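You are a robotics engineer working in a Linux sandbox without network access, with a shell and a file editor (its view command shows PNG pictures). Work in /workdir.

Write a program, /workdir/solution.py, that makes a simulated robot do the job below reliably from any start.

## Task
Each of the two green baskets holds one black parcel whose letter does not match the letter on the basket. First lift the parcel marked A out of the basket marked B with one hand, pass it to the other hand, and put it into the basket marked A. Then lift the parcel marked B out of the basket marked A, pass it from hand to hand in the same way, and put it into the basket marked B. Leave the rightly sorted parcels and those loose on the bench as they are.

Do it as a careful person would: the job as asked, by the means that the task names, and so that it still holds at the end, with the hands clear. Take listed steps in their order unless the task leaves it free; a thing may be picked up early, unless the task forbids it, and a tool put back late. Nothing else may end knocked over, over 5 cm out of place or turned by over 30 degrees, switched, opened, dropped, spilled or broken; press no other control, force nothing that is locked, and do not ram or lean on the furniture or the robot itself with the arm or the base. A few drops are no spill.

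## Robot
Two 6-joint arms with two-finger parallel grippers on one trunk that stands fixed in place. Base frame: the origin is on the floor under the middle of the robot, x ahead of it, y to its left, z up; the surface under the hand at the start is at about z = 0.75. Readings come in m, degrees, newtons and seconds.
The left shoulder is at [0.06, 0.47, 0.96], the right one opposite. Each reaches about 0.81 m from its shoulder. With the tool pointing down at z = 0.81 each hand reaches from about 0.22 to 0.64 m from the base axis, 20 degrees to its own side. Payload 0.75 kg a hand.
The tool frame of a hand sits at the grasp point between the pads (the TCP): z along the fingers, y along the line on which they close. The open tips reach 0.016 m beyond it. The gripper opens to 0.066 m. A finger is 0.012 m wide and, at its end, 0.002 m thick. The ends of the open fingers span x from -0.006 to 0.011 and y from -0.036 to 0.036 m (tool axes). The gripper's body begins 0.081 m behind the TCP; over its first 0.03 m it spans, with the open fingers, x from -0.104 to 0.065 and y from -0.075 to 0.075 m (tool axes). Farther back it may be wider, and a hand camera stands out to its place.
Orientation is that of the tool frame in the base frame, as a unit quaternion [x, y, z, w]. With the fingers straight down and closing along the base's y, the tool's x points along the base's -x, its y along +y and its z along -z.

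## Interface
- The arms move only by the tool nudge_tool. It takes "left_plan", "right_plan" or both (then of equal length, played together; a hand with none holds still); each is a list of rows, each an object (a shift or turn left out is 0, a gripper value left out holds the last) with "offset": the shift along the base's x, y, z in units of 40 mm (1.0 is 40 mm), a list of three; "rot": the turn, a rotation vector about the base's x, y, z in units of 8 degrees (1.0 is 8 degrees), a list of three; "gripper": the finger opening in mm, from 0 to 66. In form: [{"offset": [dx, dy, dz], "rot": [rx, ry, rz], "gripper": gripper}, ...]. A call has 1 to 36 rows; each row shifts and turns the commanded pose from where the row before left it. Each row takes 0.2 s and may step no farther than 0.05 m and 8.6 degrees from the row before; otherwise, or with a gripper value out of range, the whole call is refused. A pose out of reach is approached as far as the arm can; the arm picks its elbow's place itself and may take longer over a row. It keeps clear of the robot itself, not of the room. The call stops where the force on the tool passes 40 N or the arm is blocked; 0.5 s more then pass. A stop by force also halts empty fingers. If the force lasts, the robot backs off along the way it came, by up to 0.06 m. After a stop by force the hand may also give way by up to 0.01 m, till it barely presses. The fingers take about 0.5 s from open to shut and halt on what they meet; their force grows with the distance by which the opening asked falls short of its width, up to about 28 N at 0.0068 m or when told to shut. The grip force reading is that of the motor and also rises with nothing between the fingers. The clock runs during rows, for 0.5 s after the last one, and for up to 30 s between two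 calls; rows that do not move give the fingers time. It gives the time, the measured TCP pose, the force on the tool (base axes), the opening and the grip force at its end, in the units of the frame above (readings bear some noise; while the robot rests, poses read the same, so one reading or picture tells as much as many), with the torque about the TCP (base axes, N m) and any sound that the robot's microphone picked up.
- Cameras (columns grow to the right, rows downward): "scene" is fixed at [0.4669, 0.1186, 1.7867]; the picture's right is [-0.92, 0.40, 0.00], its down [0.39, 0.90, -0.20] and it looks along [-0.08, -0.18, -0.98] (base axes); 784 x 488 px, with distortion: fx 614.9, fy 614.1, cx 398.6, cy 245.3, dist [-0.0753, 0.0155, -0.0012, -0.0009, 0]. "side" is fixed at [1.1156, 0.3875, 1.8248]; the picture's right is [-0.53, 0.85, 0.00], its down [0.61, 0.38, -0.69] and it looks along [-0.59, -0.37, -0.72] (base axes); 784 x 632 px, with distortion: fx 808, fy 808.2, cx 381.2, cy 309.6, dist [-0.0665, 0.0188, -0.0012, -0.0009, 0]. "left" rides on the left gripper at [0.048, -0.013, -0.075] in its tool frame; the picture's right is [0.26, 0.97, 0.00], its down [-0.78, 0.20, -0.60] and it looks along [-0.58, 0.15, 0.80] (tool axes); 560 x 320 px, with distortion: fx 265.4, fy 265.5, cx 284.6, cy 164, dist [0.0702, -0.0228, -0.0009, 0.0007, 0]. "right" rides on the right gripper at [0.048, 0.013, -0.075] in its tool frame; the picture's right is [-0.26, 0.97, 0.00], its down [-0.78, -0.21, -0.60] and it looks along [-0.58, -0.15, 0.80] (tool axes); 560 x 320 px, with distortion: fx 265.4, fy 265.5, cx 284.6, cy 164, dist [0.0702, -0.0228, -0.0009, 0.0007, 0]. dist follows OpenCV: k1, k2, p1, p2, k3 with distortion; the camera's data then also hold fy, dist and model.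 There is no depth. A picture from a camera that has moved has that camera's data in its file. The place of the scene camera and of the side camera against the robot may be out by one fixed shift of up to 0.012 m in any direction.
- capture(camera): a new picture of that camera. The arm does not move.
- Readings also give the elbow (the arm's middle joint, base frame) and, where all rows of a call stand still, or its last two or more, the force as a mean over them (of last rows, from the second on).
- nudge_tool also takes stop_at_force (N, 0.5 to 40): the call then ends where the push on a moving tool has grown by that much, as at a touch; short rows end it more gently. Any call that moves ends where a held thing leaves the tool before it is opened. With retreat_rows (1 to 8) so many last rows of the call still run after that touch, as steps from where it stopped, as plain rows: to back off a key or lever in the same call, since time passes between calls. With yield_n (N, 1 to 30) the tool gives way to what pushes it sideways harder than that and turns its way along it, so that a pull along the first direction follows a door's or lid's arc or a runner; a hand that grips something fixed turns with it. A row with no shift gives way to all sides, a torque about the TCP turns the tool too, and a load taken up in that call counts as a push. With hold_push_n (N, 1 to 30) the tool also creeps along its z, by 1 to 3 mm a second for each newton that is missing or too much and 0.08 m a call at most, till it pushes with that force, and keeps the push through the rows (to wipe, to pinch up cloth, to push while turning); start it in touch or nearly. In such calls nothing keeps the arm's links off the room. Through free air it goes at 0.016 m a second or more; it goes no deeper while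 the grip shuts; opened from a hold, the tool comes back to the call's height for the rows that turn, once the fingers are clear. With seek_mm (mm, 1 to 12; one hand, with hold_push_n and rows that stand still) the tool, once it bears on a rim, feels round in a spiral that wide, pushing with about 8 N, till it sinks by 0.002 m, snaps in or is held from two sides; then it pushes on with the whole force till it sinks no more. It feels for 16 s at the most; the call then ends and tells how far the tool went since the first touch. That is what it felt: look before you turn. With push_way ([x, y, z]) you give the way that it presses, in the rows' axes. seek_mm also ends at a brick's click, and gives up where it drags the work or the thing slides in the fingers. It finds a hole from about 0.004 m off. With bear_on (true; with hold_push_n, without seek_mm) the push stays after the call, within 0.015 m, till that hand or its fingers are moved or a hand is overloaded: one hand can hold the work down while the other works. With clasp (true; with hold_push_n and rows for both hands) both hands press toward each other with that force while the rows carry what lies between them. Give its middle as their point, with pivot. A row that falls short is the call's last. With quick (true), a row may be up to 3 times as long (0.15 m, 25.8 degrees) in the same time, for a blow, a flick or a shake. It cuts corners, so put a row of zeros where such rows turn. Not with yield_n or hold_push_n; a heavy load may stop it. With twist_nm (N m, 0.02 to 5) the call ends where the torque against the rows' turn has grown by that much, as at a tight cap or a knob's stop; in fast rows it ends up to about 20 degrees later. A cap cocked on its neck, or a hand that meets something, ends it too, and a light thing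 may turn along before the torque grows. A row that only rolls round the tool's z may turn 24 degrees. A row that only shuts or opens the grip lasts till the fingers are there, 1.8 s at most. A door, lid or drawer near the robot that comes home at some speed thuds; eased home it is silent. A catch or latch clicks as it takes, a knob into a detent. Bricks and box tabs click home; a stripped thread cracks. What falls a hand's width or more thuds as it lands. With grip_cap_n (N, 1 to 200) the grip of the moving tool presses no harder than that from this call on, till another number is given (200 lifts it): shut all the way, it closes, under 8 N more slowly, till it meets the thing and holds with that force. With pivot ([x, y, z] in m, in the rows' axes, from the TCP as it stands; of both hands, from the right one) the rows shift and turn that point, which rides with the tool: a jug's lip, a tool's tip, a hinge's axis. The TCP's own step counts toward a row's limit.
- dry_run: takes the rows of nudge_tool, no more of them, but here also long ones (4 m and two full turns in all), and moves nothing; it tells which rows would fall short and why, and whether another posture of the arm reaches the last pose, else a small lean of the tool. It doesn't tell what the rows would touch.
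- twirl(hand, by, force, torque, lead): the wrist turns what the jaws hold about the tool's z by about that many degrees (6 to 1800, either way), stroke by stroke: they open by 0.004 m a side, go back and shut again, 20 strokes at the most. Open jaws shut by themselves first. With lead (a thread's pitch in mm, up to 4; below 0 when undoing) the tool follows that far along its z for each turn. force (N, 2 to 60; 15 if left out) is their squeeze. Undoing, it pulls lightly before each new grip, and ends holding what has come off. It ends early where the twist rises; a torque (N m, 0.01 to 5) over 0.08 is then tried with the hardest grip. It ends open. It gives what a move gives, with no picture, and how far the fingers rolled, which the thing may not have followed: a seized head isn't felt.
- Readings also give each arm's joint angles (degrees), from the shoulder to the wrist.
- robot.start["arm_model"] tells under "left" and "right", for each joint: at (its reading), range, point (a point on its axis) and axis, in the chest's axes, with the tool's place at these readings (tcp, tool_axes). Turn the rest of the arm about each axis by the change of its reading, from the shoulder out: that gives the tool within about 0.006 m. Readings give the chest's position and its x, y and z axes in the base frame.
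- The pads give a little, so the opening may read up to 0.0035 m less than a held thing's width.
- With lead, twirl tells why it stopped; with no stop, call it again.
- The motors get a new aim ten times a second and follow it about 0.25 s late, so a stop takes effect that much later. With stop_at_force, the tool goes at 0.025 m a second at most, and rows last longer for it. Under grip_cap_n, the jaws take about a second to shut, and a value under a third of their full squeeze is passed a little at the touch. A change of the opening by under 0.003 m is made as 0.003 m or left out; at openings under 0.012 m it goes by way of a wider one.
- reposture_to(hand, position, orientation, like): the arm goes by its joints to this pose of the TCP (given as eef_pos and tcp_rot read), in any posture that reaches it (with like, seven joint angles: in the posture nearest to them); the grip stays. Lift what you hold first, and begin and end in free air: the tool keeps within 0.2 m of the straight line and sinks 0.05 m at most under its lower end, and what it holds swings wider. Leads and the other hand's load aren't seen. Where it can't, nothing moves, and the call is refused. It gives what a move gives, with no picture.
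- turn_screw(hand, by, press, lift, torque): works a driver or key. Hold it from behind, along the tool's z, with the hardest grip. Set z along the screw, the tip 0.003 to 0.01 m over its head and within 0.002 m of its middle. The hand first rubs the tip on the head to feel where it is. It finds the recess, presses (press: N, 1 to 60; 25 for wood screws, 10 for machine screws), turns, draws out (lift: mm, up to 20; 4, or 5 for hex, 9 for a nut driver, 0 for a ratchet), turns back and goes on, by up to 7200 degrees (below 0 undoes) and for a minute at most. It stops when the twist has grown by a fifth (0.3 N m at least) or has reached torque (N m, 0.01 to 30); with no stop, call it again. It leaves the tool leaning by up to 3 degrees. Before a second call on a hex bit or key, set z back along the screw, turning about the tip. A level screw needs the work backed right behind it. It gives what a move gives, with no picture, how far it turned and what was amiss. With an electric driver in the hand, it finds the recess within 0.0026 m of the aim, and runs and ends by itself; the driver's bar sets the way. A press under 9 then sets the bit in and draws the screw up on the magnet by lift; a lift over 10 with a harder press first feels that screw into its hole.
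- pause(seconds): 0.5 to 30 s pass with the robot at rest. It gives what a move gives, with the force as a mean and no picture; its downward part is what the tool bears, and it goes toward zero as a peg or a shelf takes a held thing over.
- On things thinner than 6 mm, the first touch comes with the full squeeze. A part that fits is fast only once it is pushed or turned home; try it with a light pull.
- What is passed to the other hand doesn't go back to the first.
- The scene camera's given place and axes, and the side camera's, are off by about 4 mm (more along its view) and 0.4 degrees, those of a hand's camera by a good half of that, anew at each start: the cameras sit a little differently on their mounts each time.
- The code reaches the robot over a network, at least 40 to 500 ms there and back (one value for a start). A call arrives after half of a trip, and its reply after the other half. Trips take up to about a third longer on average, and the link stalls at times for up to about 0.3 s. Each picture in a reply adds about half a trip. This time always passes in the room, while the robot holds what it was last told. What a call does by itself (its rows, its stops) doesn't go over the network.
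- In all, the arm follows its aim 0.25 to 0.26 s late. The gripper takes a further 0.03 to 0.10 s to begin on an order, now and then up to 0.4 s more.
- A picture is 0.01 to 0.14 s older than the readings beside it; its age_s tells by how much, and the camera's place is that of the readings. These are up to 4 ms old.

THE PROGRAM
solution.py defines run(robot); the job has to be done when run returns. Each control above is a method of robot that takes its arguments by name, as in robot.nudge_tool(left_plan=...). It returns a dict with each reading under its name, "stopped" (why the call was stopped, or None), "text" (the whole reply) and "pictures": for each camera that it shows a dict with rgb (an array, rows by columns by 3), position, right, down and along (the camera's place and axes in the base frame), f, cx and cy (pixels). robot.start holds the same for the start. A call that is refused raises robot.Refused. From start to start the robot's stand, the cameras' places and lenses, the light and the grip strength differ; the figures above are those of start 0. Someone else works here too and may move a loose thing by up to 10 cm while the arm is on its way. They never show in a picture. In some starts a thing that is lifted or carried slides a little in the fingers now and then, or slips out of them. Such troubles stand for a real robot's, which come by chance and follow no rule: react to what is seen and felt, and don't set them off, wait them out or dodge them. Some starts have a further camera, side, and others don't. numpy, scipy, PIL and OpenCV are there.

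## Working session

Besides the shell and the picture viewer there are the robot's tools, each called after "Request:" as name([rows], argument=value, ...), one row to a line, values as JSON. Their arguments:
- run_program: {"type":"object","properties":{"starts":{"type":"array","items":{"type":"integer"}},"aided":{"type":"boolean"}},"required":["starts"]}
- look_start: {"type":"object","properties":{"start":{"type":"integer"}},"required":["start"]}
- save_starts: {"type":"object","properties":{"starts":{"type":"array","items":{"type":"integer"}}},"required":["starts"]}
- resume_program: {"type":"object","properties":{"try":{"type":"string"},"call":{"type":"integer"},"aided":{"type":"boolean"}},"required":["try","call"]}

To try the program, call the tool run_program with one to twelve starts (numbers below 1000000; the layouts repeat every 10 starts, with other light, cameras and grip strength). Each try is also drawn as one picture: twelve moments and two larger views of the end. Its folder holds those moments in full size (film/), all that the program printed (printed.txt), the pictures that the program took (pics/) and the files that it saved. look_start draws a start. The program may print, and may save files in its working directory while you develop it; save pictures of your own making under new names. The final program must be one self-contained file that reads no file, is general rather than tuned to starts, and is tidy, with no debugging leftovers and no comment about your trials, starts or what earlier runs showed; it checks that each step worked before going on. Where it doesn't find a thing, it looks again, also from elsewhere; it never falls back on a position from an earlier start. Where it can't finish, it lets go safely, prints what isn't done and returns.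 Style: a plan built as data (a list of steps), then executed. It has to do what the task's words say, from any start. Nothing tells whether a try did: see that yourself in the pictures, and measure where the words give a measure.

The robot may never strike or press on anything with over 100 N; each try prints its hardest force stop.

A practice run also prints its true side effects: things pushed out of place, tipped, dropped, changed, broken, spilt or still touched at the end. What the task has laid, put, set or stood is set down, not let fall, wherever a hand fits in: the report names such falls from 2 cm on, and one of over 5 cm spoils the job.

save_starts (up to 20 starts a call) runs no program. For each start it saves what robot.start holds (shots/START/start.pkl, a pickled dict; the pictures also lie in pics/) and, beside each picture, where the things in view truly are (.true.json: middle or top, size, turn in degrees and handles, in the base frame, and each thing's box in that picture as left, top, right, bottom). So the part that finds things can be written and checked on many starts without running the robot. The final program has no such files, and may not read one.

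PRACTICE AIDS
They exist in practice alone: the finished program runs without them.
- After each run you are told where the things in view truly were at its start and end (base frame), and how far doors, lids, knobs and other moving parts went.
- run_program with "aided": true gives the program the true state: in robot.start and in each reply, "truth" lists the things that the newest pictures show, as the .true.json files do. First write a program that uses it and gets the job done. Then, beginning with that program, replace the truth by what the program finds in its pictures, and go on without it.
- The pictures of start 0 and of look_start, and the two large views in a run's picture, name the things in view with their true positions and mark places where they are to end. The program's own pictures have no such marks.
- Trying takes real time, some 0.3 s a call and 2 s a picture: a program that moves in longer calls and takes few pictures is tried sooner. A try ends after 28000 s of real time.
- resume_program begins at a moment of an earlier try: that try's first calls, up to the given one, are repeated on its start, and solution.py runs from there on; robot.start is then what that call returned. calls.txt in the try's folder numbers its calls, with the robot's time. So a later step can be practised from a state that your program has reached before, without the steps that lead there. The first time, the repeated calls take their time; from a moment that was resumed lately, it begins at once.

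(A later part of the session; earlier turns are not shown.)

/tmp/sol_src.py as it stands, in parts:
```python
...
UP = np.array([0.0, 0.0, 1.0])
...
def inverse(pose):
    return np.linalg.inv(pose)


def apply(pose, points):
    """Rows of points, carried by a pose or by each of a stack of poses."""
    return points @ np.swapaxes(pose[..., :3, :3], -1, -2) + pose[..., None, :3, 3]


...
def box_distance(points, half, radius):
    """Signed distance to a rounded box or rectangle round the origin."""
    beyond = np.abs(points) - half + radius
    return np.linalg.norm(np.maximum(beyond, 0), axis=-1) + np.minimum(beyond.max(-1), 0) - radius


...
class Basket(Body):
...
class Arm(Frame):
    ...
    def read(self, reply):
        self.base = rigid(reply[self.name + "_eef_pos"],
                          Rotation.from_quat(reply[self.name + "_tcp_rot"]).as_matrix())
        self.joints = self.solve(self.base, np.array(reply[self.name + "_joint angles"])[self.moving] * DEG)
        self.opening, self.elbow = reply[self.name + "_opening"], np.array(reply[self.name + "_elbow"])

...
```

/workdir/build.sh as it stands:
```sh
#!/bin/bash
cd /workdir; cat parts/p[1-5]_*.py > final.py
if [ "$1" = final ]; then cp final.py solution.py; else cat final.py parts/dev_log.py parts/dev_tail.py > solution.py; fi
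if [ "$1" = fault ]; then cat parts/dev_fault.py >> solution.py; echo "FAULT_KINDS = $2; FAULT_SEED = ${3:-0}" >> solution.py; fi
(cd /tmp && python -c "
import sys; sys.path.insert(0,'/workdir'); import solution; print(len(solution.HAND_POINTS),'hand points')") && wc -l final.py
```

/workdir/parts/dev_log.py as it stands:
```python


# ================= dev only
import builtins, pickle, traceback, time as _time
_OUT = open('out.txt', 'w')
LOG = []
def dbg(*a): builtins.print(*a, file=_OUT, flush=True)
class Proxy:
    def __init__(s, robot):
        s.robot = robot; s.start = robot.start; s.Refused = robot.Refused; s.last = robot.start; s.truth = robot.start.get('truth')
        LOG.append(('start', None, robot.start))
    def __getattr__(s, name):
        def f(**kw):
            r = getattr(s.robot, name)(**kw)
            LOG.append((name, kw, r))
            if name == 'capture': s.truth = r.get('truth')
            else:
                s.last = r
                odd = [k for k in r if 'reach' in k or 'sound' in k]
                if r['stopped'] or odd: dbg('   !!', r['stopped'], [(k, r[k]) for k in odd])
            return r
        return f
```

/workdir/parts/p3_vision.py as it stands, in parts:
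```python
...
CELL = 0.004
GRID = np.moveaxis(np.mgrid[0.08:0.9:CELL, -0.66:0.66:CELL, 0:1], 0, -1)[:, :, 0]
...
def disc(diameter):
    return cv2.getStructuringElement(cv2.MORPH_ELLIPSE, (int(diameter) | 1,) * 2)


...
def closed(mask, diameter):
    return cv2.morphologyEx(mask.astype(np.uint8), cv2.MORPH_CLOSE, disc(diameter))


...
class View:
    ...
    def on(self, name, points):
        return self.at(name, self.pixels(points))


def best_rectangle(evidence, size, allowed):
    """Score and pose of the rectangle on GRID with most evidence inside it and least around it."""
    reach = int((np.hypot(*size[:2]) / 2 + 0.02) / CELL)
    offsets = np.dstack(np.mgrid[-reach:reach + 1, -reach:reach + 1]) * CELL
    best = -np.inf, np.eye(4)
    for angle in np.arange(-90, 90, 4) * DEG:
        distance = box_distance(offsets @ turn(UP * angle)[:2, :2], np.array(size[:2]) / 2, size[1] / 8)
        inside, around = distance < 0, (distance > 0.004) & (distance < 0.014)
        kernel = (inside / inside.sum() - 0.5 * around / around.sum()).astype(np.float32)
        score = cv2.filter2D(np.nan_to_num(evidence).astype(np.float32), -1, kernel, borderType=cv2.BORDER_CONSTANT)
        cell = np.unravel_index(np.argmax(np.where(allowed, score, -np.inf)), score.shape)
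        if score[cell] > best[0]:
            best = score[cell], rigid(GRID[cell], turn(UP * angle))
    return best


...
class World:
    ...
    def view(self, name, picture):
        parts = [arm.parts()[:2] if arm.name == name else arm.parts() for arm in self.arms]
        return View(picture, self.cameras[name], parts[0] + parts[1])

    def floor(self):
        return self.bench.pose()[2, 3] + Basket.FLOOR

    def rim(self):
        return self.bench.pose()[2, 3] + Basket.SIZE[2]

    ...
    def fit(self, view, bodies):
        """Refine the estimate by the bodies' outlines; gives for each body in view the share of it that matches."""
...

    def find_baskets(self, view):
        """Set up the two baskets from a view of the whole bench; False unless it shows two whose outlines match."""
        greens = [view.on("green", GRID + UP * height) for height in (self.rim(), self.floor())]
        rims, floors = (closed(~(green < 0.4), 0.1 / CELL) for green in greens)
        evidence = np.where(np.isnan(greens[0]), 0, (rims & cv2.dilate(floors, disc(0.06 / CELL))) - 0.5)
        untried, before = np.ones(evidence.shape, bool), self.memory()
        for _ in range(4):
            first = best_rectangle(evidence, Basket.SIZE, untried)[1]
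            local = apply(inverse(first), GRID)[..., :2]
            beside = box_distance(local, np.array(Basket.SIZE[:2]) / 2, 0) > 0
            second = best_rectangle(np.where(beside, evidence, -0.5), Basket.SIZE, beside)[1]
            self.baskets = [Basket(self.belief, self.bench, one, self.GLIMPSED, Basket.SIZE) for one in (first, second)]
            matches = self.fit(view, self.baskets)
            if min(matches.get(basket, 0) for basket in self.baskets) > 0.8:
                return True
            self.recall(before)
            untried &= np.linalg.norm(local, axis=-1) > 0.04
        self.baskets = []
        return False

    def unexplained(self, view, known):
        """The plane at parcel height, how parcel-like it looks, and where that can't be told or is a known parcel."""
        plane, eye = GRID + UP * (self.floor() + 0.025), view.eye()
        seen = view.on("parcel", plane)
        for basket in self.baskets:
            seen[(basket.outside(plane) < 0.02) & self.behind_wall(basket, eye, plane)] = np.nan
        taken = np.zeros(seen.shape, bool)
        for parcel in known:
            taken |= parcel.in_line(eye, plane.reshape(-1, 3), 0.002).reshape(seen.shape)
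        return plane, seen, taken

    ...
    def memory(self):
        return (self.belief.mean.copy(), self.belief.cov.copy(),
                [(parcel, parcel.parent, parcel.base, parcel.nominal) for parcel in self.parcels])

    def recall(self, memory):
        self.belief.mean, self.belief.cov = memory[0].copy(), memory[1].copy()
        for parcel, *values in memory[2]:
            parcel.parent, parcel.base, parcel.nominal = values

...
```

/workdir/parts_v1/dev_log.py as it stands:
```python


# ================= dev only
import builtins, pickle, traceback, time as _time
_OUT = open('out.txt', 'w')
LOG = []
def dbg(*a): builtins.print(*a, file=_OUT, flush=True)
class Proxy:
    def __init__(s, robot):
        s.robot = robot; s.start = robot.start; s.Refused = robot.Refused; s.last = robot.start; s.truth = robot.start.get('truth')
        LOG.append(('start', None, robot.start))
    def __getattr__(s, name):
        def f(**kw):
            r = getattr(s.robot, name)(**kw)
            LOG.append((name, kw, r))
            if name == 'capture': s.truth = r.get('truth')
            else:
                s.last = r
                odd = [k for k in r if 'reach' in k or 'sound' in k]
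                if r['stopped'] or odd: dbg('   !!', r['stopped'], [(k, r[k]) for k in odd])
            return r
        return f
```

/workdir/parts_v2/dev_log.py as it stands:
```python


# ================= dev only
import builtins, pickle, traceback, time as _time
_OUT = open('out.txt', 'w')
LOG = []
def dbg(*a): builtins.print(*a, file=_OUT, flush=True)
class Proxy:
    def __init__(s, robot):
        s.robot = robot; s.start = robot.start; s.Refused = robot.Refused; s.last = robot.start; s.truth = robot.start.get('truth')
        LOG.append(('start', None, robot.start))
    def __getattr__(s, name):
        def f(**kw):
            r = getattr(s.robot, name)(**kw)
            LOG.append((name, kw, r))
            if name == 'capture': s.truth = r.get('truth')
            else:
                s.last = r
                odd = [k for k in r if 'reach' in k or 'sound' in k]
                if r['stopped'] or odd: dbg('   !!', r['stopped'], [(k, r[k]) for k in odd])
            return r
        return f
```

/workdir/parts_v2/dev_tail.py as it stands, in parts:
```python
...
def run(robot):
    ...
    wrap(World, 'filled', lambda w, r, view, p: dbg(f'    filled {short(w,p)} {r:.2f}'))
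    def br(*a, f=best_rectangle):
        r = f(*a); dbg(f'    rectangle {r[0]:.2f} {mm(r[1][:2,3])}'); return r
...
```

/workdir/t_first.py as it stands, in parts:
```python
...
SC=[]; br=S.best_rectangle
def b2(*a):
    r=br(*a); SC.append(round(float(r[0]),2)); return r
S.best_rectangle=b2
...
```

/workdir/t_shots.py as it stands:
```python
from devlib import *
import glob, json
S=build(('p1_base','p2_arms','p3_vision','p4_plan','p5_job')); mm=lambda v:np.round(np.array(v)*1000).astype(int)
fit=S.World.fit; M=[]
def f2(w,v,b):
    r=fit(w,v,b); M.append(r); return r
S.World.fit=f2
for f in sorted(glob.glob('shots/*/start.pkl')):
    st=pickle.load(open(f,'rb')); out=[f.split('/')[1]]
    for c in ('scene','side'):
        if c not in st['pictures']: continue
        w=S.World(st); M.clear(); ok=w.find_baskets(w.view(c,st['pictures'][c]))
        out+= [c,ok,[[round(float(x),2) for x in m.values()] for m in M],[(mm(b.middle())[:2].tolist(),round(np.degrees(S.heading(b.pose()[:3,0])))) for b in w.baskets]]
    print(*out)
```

View /workdir/view/ev.png

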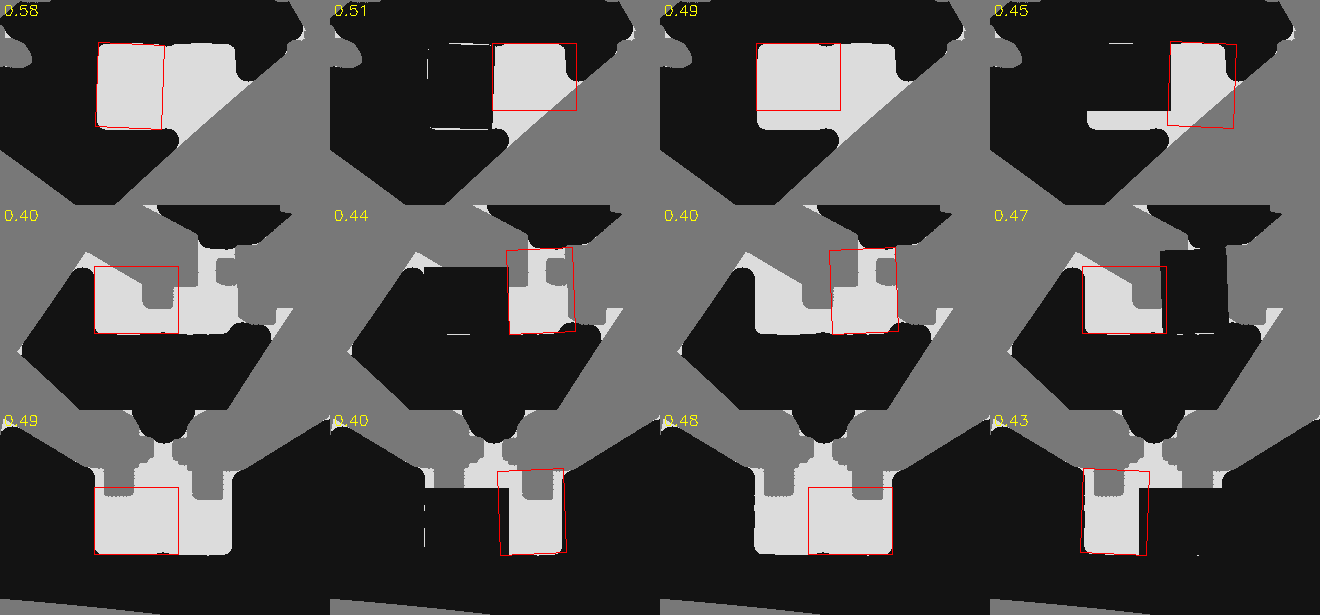

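```bash
cd /workdir && python - <<'E'
p='parts/p3_vision.py'; s=open(p).read()
old=s[s.index('    def find_baskets(self, view):'):s.index('    def unexplained(self')]
new='''    def find_baskets(self, view):
        """Set up the two baskets from a view of the whole bench; False unless it shows two whose outlines match."""
        rims, floors = (view.on("green", GRID + UP * height) for height in (self.rim(), self.floor()))
        under = cv2.dilate(closed(~(floors < 0.4), 0.1 / CELL), disc(0.06 / CELL))
        evidence = np.where(np.isnan(rims), 0, (closed(rims > 0.4, 0.1 / CELL) & under) - 0.5)
        untried, pairs = np.ones(evidence.shape, bool), []
        for _ in range(5):
            first = best_rectangle(evidence, Basket.SIZE, untried)[1]
            depth = -box_distance(apply(inverse(first), GRID)[..., :2], np.array(Basket.SIZE[:2]) / 2, 0.03)
            score, second = best_rectangle(np.where(depth > 0, -1, evidence), Basket.SIZE, depth < 0, surround=0)
            pairs.append((evidence[depth > 0].mean() + score, first, second))
            untried &= depth < Basket.SIZE[1] / 2 - 0.03
        before, poses = self.memory(), max(pairs, key=lambda pair: pair[0])[1:]
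        self.baskets = [Basket(self.belief, self.bench, pose, self.GLIMPSED, Basket.SIZE) for pose in poses]
        matches = self.fit(view, self.baskets)
        if min(matches.get(basket, 0) for basket in self.baskets) < 0.78:
            self.recall(before)
            self.baskets = []
        return bool(self.baskets)

'''
s=s.replace(old,new)
s=s.replace('def best_rectangle(evidence, size, allowed):','def best_rectangle(evidence, size, allowed, surround=0.5):').replace('inside / inside.sum() - 0.5 * around','inside / inside.sum() - surround * around')
open(p,'w').write(s)
E
sed -i 's/def b2(\*a):/def b2(*a,**k):/; s/r=br(\*a);/r=br(*a,**k);/' t_first.py
sed -i 's/def br(\*a, f=best_rectangle):/def br(*a, f=best_rectangle, **k):/; s/r = f(\*a); dbg(f.    rectangle/r = f(*a, **k); dbg(f'"'"'    rectangle/' parts/dev_tail.py; grep -n rectangle parts/dev_tail.py
(python t_shots.py > /tmp/a.txt &  python t_first.py 'runs/01[0-9]*' 'runs/02*' > /tmp/b.txt; wait); cut -c1-170 /tmp/a.txt; cut -c1-100 /tmp/b.txt | grep -v '\[\[1.0, 1.0\]\]'; grep -c '\[\[1.0, 1.0\]\]' /tmp/b.txt
```

```text
42:    def br(*a, f=best_rectangle, **k):
43:        r = f(*a, **k); dbg(f'    rectangle {r[0]:.2f} {mm(r[1][:2,3])}'); return r
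44:    globals()['best_rectangle'] = br
0 scene True [[1.0, 1.0]] [([491, -140], 0), ([489, 136], 1)] side True [[0.98, 0.98]] [([481, -138], 0), ([482, 143], 0)]
1 scene True [[1.0, 1.0]] [([472, -202], 0), ([471, 73], 0)] side True [[1.0, 1.0]] [([482, -196], 0), ([481, 84], 0)]
10 scene True [[1.0, 1.0]] [([474, 123], 0), ([474, -153], 0)] side True [[0.97, 1.0]] [([479, 130], 0), ([478, -140], 0)]
1020 scene True [[0.96, 1.0]] [([482, -138], 0), ([481, 137], 0)] side True [[1.0, 0.98]] [([487, 117], 0), ([487, -153], 0)]
10919 scene True [[1.0, 1.0]] [([481, 124], 0), ([481, -150], 0)] side True [[1.0, 0.94]] [([491, -142], -1), ([492, 135], 0)]
11 scene True [[1.0, 1.0]] [([478, -191], 0), ([477, 84], 0)] side True [[0.89, 0.92]] [([477, 83], 0), ([479, -197], 0)]
12 scene True [[1.0, 1.0]] [([426, -149], 0), ([426, 125], 0)] side True [[1.0, 0.94]] [([422, 106], 1), ([422, -153], 0)]
123450 scene True [[0.97, 1.0]] [([488, -154], 0), ([488, 122], 0)] side True [[0.89, 0.94]] [([487, -148], 0), ([486, 120], -1)]
13 scene True [[1.0, 1.0]] [([483, -152], 0), ([484, 124], 0)] side True [[0.88, 0.89]] [([483, -166], 0), ([484, 113], 0)]
14 scene True [[0.97, 1.0]] [([476, -210], 0), ([477, 65], 0)] side True [[1.0, 0.95]] [([478, 53], 0), ([477, -212], 0)]
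15 scene True [[1.0, 1.0]] [([435, -157], 0), ([435, 118], 0)] side True [[0.86, 0.81]] [([426, -161], 0), ([428, 116], -1)]
16 scene True [[1.0, 1.0]] [([474, -152], 0), ([472, 123], 1)] side True [[0.91, 0.97]] [([486, 126], 0), ([487, -152], 0)]
17 scene True [[1.0, 0.95]] [([488, 73], 0), ([488, -202], 0)] side True [[0.96, 1.0]] [([480, 79], 0), ([480, -183], 0)]
18 scene True [[1.0, 1.0]] [([428, 112], 0), ([428, -164], 0)] side True [[1.0, 1.0]] [([439, -149], -1), ([440, 127], 0)]
19 scene True [[1.0, 1.0]] [([484, 118], 1), ([487, -158], 0)] side True [[0.97, 1.0]] [([484, -158], 0), ([485, 118], 0)]
2 scene True [[1.0, 1.0]] [([432, -149], 0), ([433, 127], 0)] side True [[1.0, 1.0]] [([442, 139], 0), ([442, -138], 0)]
2131 scene True [[1.0, 1.0]] [([494, 93], 0), ([492, -186], 0)] side True [[1.0, 0.94]] [([488, 68], 0), ([488, -198], 0)]
234561 scene True [[1.0, 1.0]] [([485, 64], 0), ([486, -212], 0)] side True [[0.97, 0.85]] [([478, -204], 0), ([479, 76], 0)]
3 scene True [[1.0, 1.0]] [([489, -142], 0), ([492, 133], 0)] side True [[1.0, 0.97]] [([486, -124], 0), ([486, 137], 0)]
3242 scene True [[1.0, 1.0]] [([423, 125], 0), ([426, -150], 0)] side True [[0.86, 0.85]] [([420, -145], 0), ([421, 137], 0)]
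345672 scene True [[0.99, 1.0]] [([421, -157], 0), ([424, 121], 0)] side True [[0.91, 1.0]] [([424, -156], 0), ([424, 121], 0)]
4 scene True [[1.0, 1.0]] [([484, -200], 0), ([482, 75], 0)] side True [[0.98, 0.96]] [([482, 81], 0), ([480, -196], -1)]
4353 scene True [[1.0, 1.0]] [([488, 128], 0), ([487, -147], 0)] side True [[1.0, 1.0]] [([488, -153], 0), ([487, 119], 1)]
456783 scene True [[1.0, 1.0]] [([484, 129], -1), ([483, -147], 0)] side True [[0.99, 1.0]] [([482, 132], 0), ([483, -139], 1)]
5 scene True [[1.0, 1.0]] [([431, -160], 0), ([431, 116], 0)] side True [[0.86, 0.84]] [([425, -149], 0), ([427, 132], 0)]
5464 scene True [[1.0, 1.0]] [([485, 71], 0), ([484, -204], 0)] side True [[0.85, 0.86]] [([483, -205], 0), ([483, 74], 0)]
567894 scene True [[1.0, 1.0]] [([488, -197], 0), ([487, 77], 0)] side True [[1.0, 0.94]] [([487, -184], 0), ([486, 86], 0)]
6 scene True [[1.0, 1.0]] [([482, 137], 0), ([481, -138], 0)] side True [[1.0, 0.98]] [([489, 125], 0), ([488, -149], 0)]
6575 scene True [[1.0, 1.0]] [([437, -151], 0), ([439, 125], 0)] side True [[0.91, 0.9]] [([436, 124], 0), ([435, -157], -1)]
678905 scene True [[1.0, 1.0]] [([431, -151], 0), ([433, 124], 0)] side True [[1.0, 1.0]] [([437, -151], -1), ([437, 128], 0)]
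7 scene True [[1.0, 1.0]] [([471, 84], 0), ([471, -191], 0)] side True [[0.9, 0.92]] [([471, 77], 0), ([471, -202], 0)]
7686 scene True [[1.0, 1.0]] [([481, -158], 0), ([483, 118], 0)] side True [[0.95, 0.93]] [([484, 122], 0), ([484, -155], 0)]
789016 scene True [[1.0, 1.0]] [([483, -142], -1), ([485, 134], 0)] side True [[0.97, 0.96]] [([481, 115], 0), ([481, -163], 0)]
8 scene True [[1.0, 1.0]] [([449, 130], 0), ([449, -146], 0)] side True [[1.0, 1.0]] [([445, 143], 0), ([445, -131], -1)]
8797 scene True [[0.99, 1.0]] [([476, -203], 0), ([478, 72], 0)] side True [[0.96, 1.0]] [([489, -211], 0), ([488, 64], 0)]
890127 scene True [[1.0, 1.0]] [([482, -209], 0), ([482, 67], 0)] side True [[0.97, 0.92]] [([486, -205], 0), ([485, 74], 0)]
9 scene True [[1.0, 1.0]] [([474, -154], -1), ([476, 121], 0)] side True [[1.0, 1.0]] [([485, -138], 0), ([484, 138], 0)]
901238 scene True [[0.99, 1.0]] [([441, -151], -1), ([442, 126], 0)] side True [[0.88, 0.95]] [([440, 130], 0), ([440, -154], -1)]
9808 scene True [[1.0, 1.0]] [([431, -153], -1), ([433, 124], 0)] side True [[1.0, 0.99]] [([433, -143], -1), ([433, 136], 0)]
999999 scene True [[1.0, 1.0]] [([476, -138], 0), ([476, 139], 0)] side True [[1.0, 1.0]] [([486, 114], 0), ([486, -161], 0)]
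019_start120 side True 2.4 [[0.93, 0.92]] [([15, -7], -1), ([14, -7], 1)] [(105, 93), (110, 53), (11
019_start120 left True 2.4 [[1.0, 0.85]] [([-12, -1], -1), ([-19, 7], -2)] [(57, 73), (105, 45), (13
019_start120 right True 2.4 [[0.87, 0.89]] [([4, -40], -1), ([5, -26], -1)] [(72, 57), (99, 44), (11
019_start121 side True 2.4 [[0.88, 0.92]] [([-3, 6], 0), ([-3, 6], 0)] [(107, 50)] 4
019_start121 left True 2.9 [[0.98, 0.93]] [([-12, 5], 1), ([-3, 11], 2)] [(55, 72), (105, 46), (134,
019_start121 right True 2.4 [[0.89, 0.97]] [([-5, -4], -1), ([-11, 4], -1)] [(72, 58), (103, 46), (1
48
```

```bash
cd /workdir && ./build.sh fault "[('blind',)]" && awk 'length>120{print FILENAME": "FNR}' parts/p*.py
```

```text
363 hand points
1537 final.py
```

Request:
run_program(starts=[120,121,122], aided=true)

```text
start 120: the program ran to its end; ended at 250 s after 151 calls; force stops 0; side effects: none; picture: runs/021_start120/film.png
truly, at the start (base frame, m): 11 by 5 by 3 cm boxed parcel middle [0.42, -0.13, 0.77], turned -90.0 degrees; basket middle [0.48, 0.13, 0.799], turned -90.0 degrees; 11 by 5 by 4 cm bundled parcel middle [0.47, 0.11, 0.775], turned -90.0 degrees; basket middle [0.48, -0.151, 0.8], turned -90.0 degrees; 11 by 7 by 5 cm bundled parcel middle [0.371, 0.081, 0.778], turned -91.0 degrees; parcel scale tare button middle [0.364, 0.305, 0.769], slid to -0.0 (shut 0.0, open 0.002); 13 by 7 by 5 cm bundled parcel middle [0.55, -0.192, 0.778], turned -92.0 degrees; 8 by 6 by 3 cm boxed parcel middle [0.575, 0.185, 0.767], turned -90.0 degrees; parcel scale middle [0.45, 0.36, 0.759], turned -90.0 degrees; 13 by 6 by 4 cm bundled parcel middle [0.576, -0.391, 0.772], turned -62.0 degrees
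truly, at the end (base frame, m): 11 by 5 by 3 cm boxed parcel middle [0.419, 0.201, 0.77], turned -176.0 degrees; basket middle [0.48, 0.13, 0.799], turned -90.0 degrees; 11 by 5 by 4 cm bundled parcel middle [0.43, -0.112, 0.775], turned 152.0 degrees; basket middle [0.48, -0.151, 0.8], turned -90.0 degrees; unsealed soft mailer middle [0.42, 0.618, 0.765], turned -90.0 degrees; parcel scale middle [0.45, 0.36, 0.759], turned -90.0 degrees; parcel scale tare button middle [0.364, 0.305, 0.769], slid to -0.0 (shut 0.0, open 0.002); 13 by 6 by 4 cm bundled parcel middle [0.576, -0.391, 0.772], turned -62.0 degrees; label printer print key middle [0.652, 0.6, 0.833], slid to -0.0 (shut 0.0, open 0.002); 10 by 8 by 4 cm soft parcel middle [0.65, -0.543, 0.768], turned -55.0 degrees; label printer power key middle [0.652, 0.68, 0.833], slid to -0.0 (shut 0.0, open 0.002); 13 by 7 by 5 cm bundled parcel middle [0.55, -0.192, 0.778], turned -92.0 degrees; 11 by 7 by 3 cm soft parcel middle [0.682, -0.364, 0.763], turned -133.0 degrees; 8 by 6 by 3 cm boxed parcel middle [0.575, 0.185, 0.767], turned -90.0 degrees; 9 by 7 by 4 cm soft parcel middle [0.731, -0.48, 0.783], turned -23.0 degrees
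truly, parts that move: parcel scale tare button slides from 0 (shut) to 2 (open) mm: -0 at the start, -0 to -0 on the way, -0 at the end; label printer print key slides from 0 (shut) to 2 (open) mm: -0 at the start, -0 to -0 on the way, -0 at the end; label printer power key slides from 0 (shut) to 2 (open) mm: -0 at the start, -0 to -0 on the way, -0 at the end
survey: injected: survey again
Both parcels lie in their baskets.

start 121: the program ran to its end; ended at 254 s after 150 calls; force stops 0; side effects: none; picture: runs/021_start121/film.png
truly, at the start (base frame, m): 11 by 5 by 3 cm boxed parcel middle [0.42, -0.18, 0.77], turned -90.0 degrees; basket middle [0.48, 0.08, 0.799], turned -90.0 degrees; 11 by 5 by 4 cm bundled parcel middle [0.47, 0.06, 0.775], turned -90.0 degrees; basket middle [0.48, -0.201, 0.8], turned -90.0 degrees; 11 by 7 by 5 cm bundled parcel middle [0.371, 0.031, 0.778], turned -91.0 degrees; parcel scale tare button middle [0.364, 0.255, 0.769], slid to -0.0 (shut 0.0, open 0.002); 8 by 6 by 3 cm boxed parcel middle [0.575, 0.135, 0.767], turned -90.0 degrees; 13 by 7 by 5 cm bundled parcel middle [0.55, -0.242, 0.778], turned -92.0 degrees; parcel scale middle [0.45, 0.31, 0.759], turned -90.0 degrees
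truly, at the end (base frame, m): 11 by 5 by 3 cm boxed parcel middle [0.403, 0.151, 0.77], turned -177.0 degrees; basket middle [0.48, 0.08, 0.799], turned -90.0 degrees; 11 by 5 by 4 cm bundled parcel middle [0.427, -0.182, 0.775], turned -5.0 degrees; basket middle [0.48, -0.201, 0.8], turned -90.0 degrees; unsealed soft mailer middle [0.42, 0.568, 0.765], turned -90.0 degrees; parcel scale middle [0.45, 0.31, 0.759], turned -90.0 degrees; parcel scale tare button middle [0.364, 0.255, 0.769], slid to -0.0 (shut 0.0, open 0.002); 13 by 6 by 4 cm bundled parcel middle [0.576, -0.441, 0.772], turned -62.0 degrees; 13 by 7 by 5 cm bundled parcel middle [0.55, -0.242, 0.778], turned -92.0 degrees; 10 by 8 by 4 cm soft parcel middle [0.65, -0.593, 0.768], turned -55.0 degrees; 11 by 7 by 3 cm soft parcel middle [0.682, -0.414, 0.763], turned -133.0 degrees; label printer middle [0.717, 0.59, 0.791], turned -90.0 degrees
truly, parts that move: parcel scale tare button slides from 0 (shut) to 2 (open) mm: -0 at the start, -0 to -0 on the way, -0 at the end; label printer print key slides from 0 (shut) to 2 (open) mm: -0 at the start, -0 to -0 on the way, -0 at the end; label printer power key slides from 0 (shut) to 2 (open) mm: -0 at the start, -0 to -0 on the way, -0 at the end
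survey: injected: survey again
Both parcels lie in their baskets.

start 122: the program ran to its end; ended at 221 s after 141 calls; force stops 0; side effects: none; picture: runs/021_start122/film.png
truly, at the start (base frame, m): 11 by 5 by 3 cm boxed parcel middle [0.37, -0.13, 0.77], turned -90.0 degrees; basket middle [0.43, 0.13, 0.799], turned -90.0 degrees; 11 by 5 by 4 cm bundled parcel middle [0.42, 0.11, 0.775], turned -90.0 degrees; basket middle [0.43, -0.151, 0.8], turned -90.0 degrees; 11 by 7 by 5 cm bundled parcel middle [0.321, 0.081, 0.778], turned -91.0 degrees; parcel scale tare button middle [0.314, 0.305, 0.769], slid to -0.0 (shut 0.0, open 0.002); 8 by 6 by 3 cm boxed parcel middle [0.525, 0.185, 0.767], turned -90.0 degrees; parcel scale middle [0.4, 0.36, 0.759], turned -90.0 degrees; 13 by 7 by 5 cm bundled parcel middle [0.5, -0.192, 0.778], turned -92.0 degrees
truly, at the end (base frame, m): 11 by 5 by 3 cm boxed parcel middle [0.507, 0.079, 0.77], turned 87.0 degrees; basket middle [0.43, 0.13, 0.799], turned -90.0 degrees; 11 by 5 by 4 cm bundled parcel middle [0.375, -0.116, 0.775], turned -17.0 degrees; basket middle [0.43, -0.151, 0.8], turned -90.0 degrees; parcel scale middle [0.4, 0.36, 0.759], turned -90.0 degrees; unsealed soft mailer middle [0.37, 0.618, 0.765], turned -90.0 degrees; parcel scale tare button middle [0.314, 0.305, 0.769], slid to -0.0 (shut 0.0, open 0.002); 13 by 6 by 4 cm bundled parcel middle [0.526, -0.391, 0.772], turned -62.0 degrees; label printer print key middle [0.602, 0.6, 0.833], slid to -0.0 (shut 0.0, open 0.002); 10 by 8 by 4 cm soft parcel middle [0.6, -0.543, 0.768], turned -55.0 degrees; 11 by 7 by 3 cm soft parcel middle [0.632, -0.364, 0.763], turned -133.0 degrees; 13 by 7 by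 5 cm bundled parcel middle [0.5, -0.192, 0.778], turned -92.0 degrees; 9 by 7 by 4 cm soft parcel middle [0.681, -0.48, 0.783], turned -23.0 degrees; 9 by 9 by 4 cm bundled parcel middle [0.648, -0.625, 0.776], turned -13.0 degrees; 8 by 6 by 3 cm boxed parcel middle [0.525, 0.185, 0.767], turned -90.0 degrees; label printer middle [0.667, 0.64, 0.791], turned -90.0 degrees
truly, parts that move: parcel scale tare button slides from 0 (shut) to 2 (open) mm: -0 at the start, -0 to -0 on the way, -0 at the end; label printer print key slides from 0 (shut) to 2 (open) mm: -0 at the start, -0 to -0 on the way, -0 at the end; label printer lid turns from 0 (shut) to 105 (open) degrees: -0 at the start, -0 to -0 on the way, -0 at the end
survey: injected: survey again
Both parcels lie in their baskets.
```

```bash
cd /workdir && rm -rf parts_v2 && cp -r parts parts_v2 && ./build.sh
```

```text
363 hand points
1537 final.py
```

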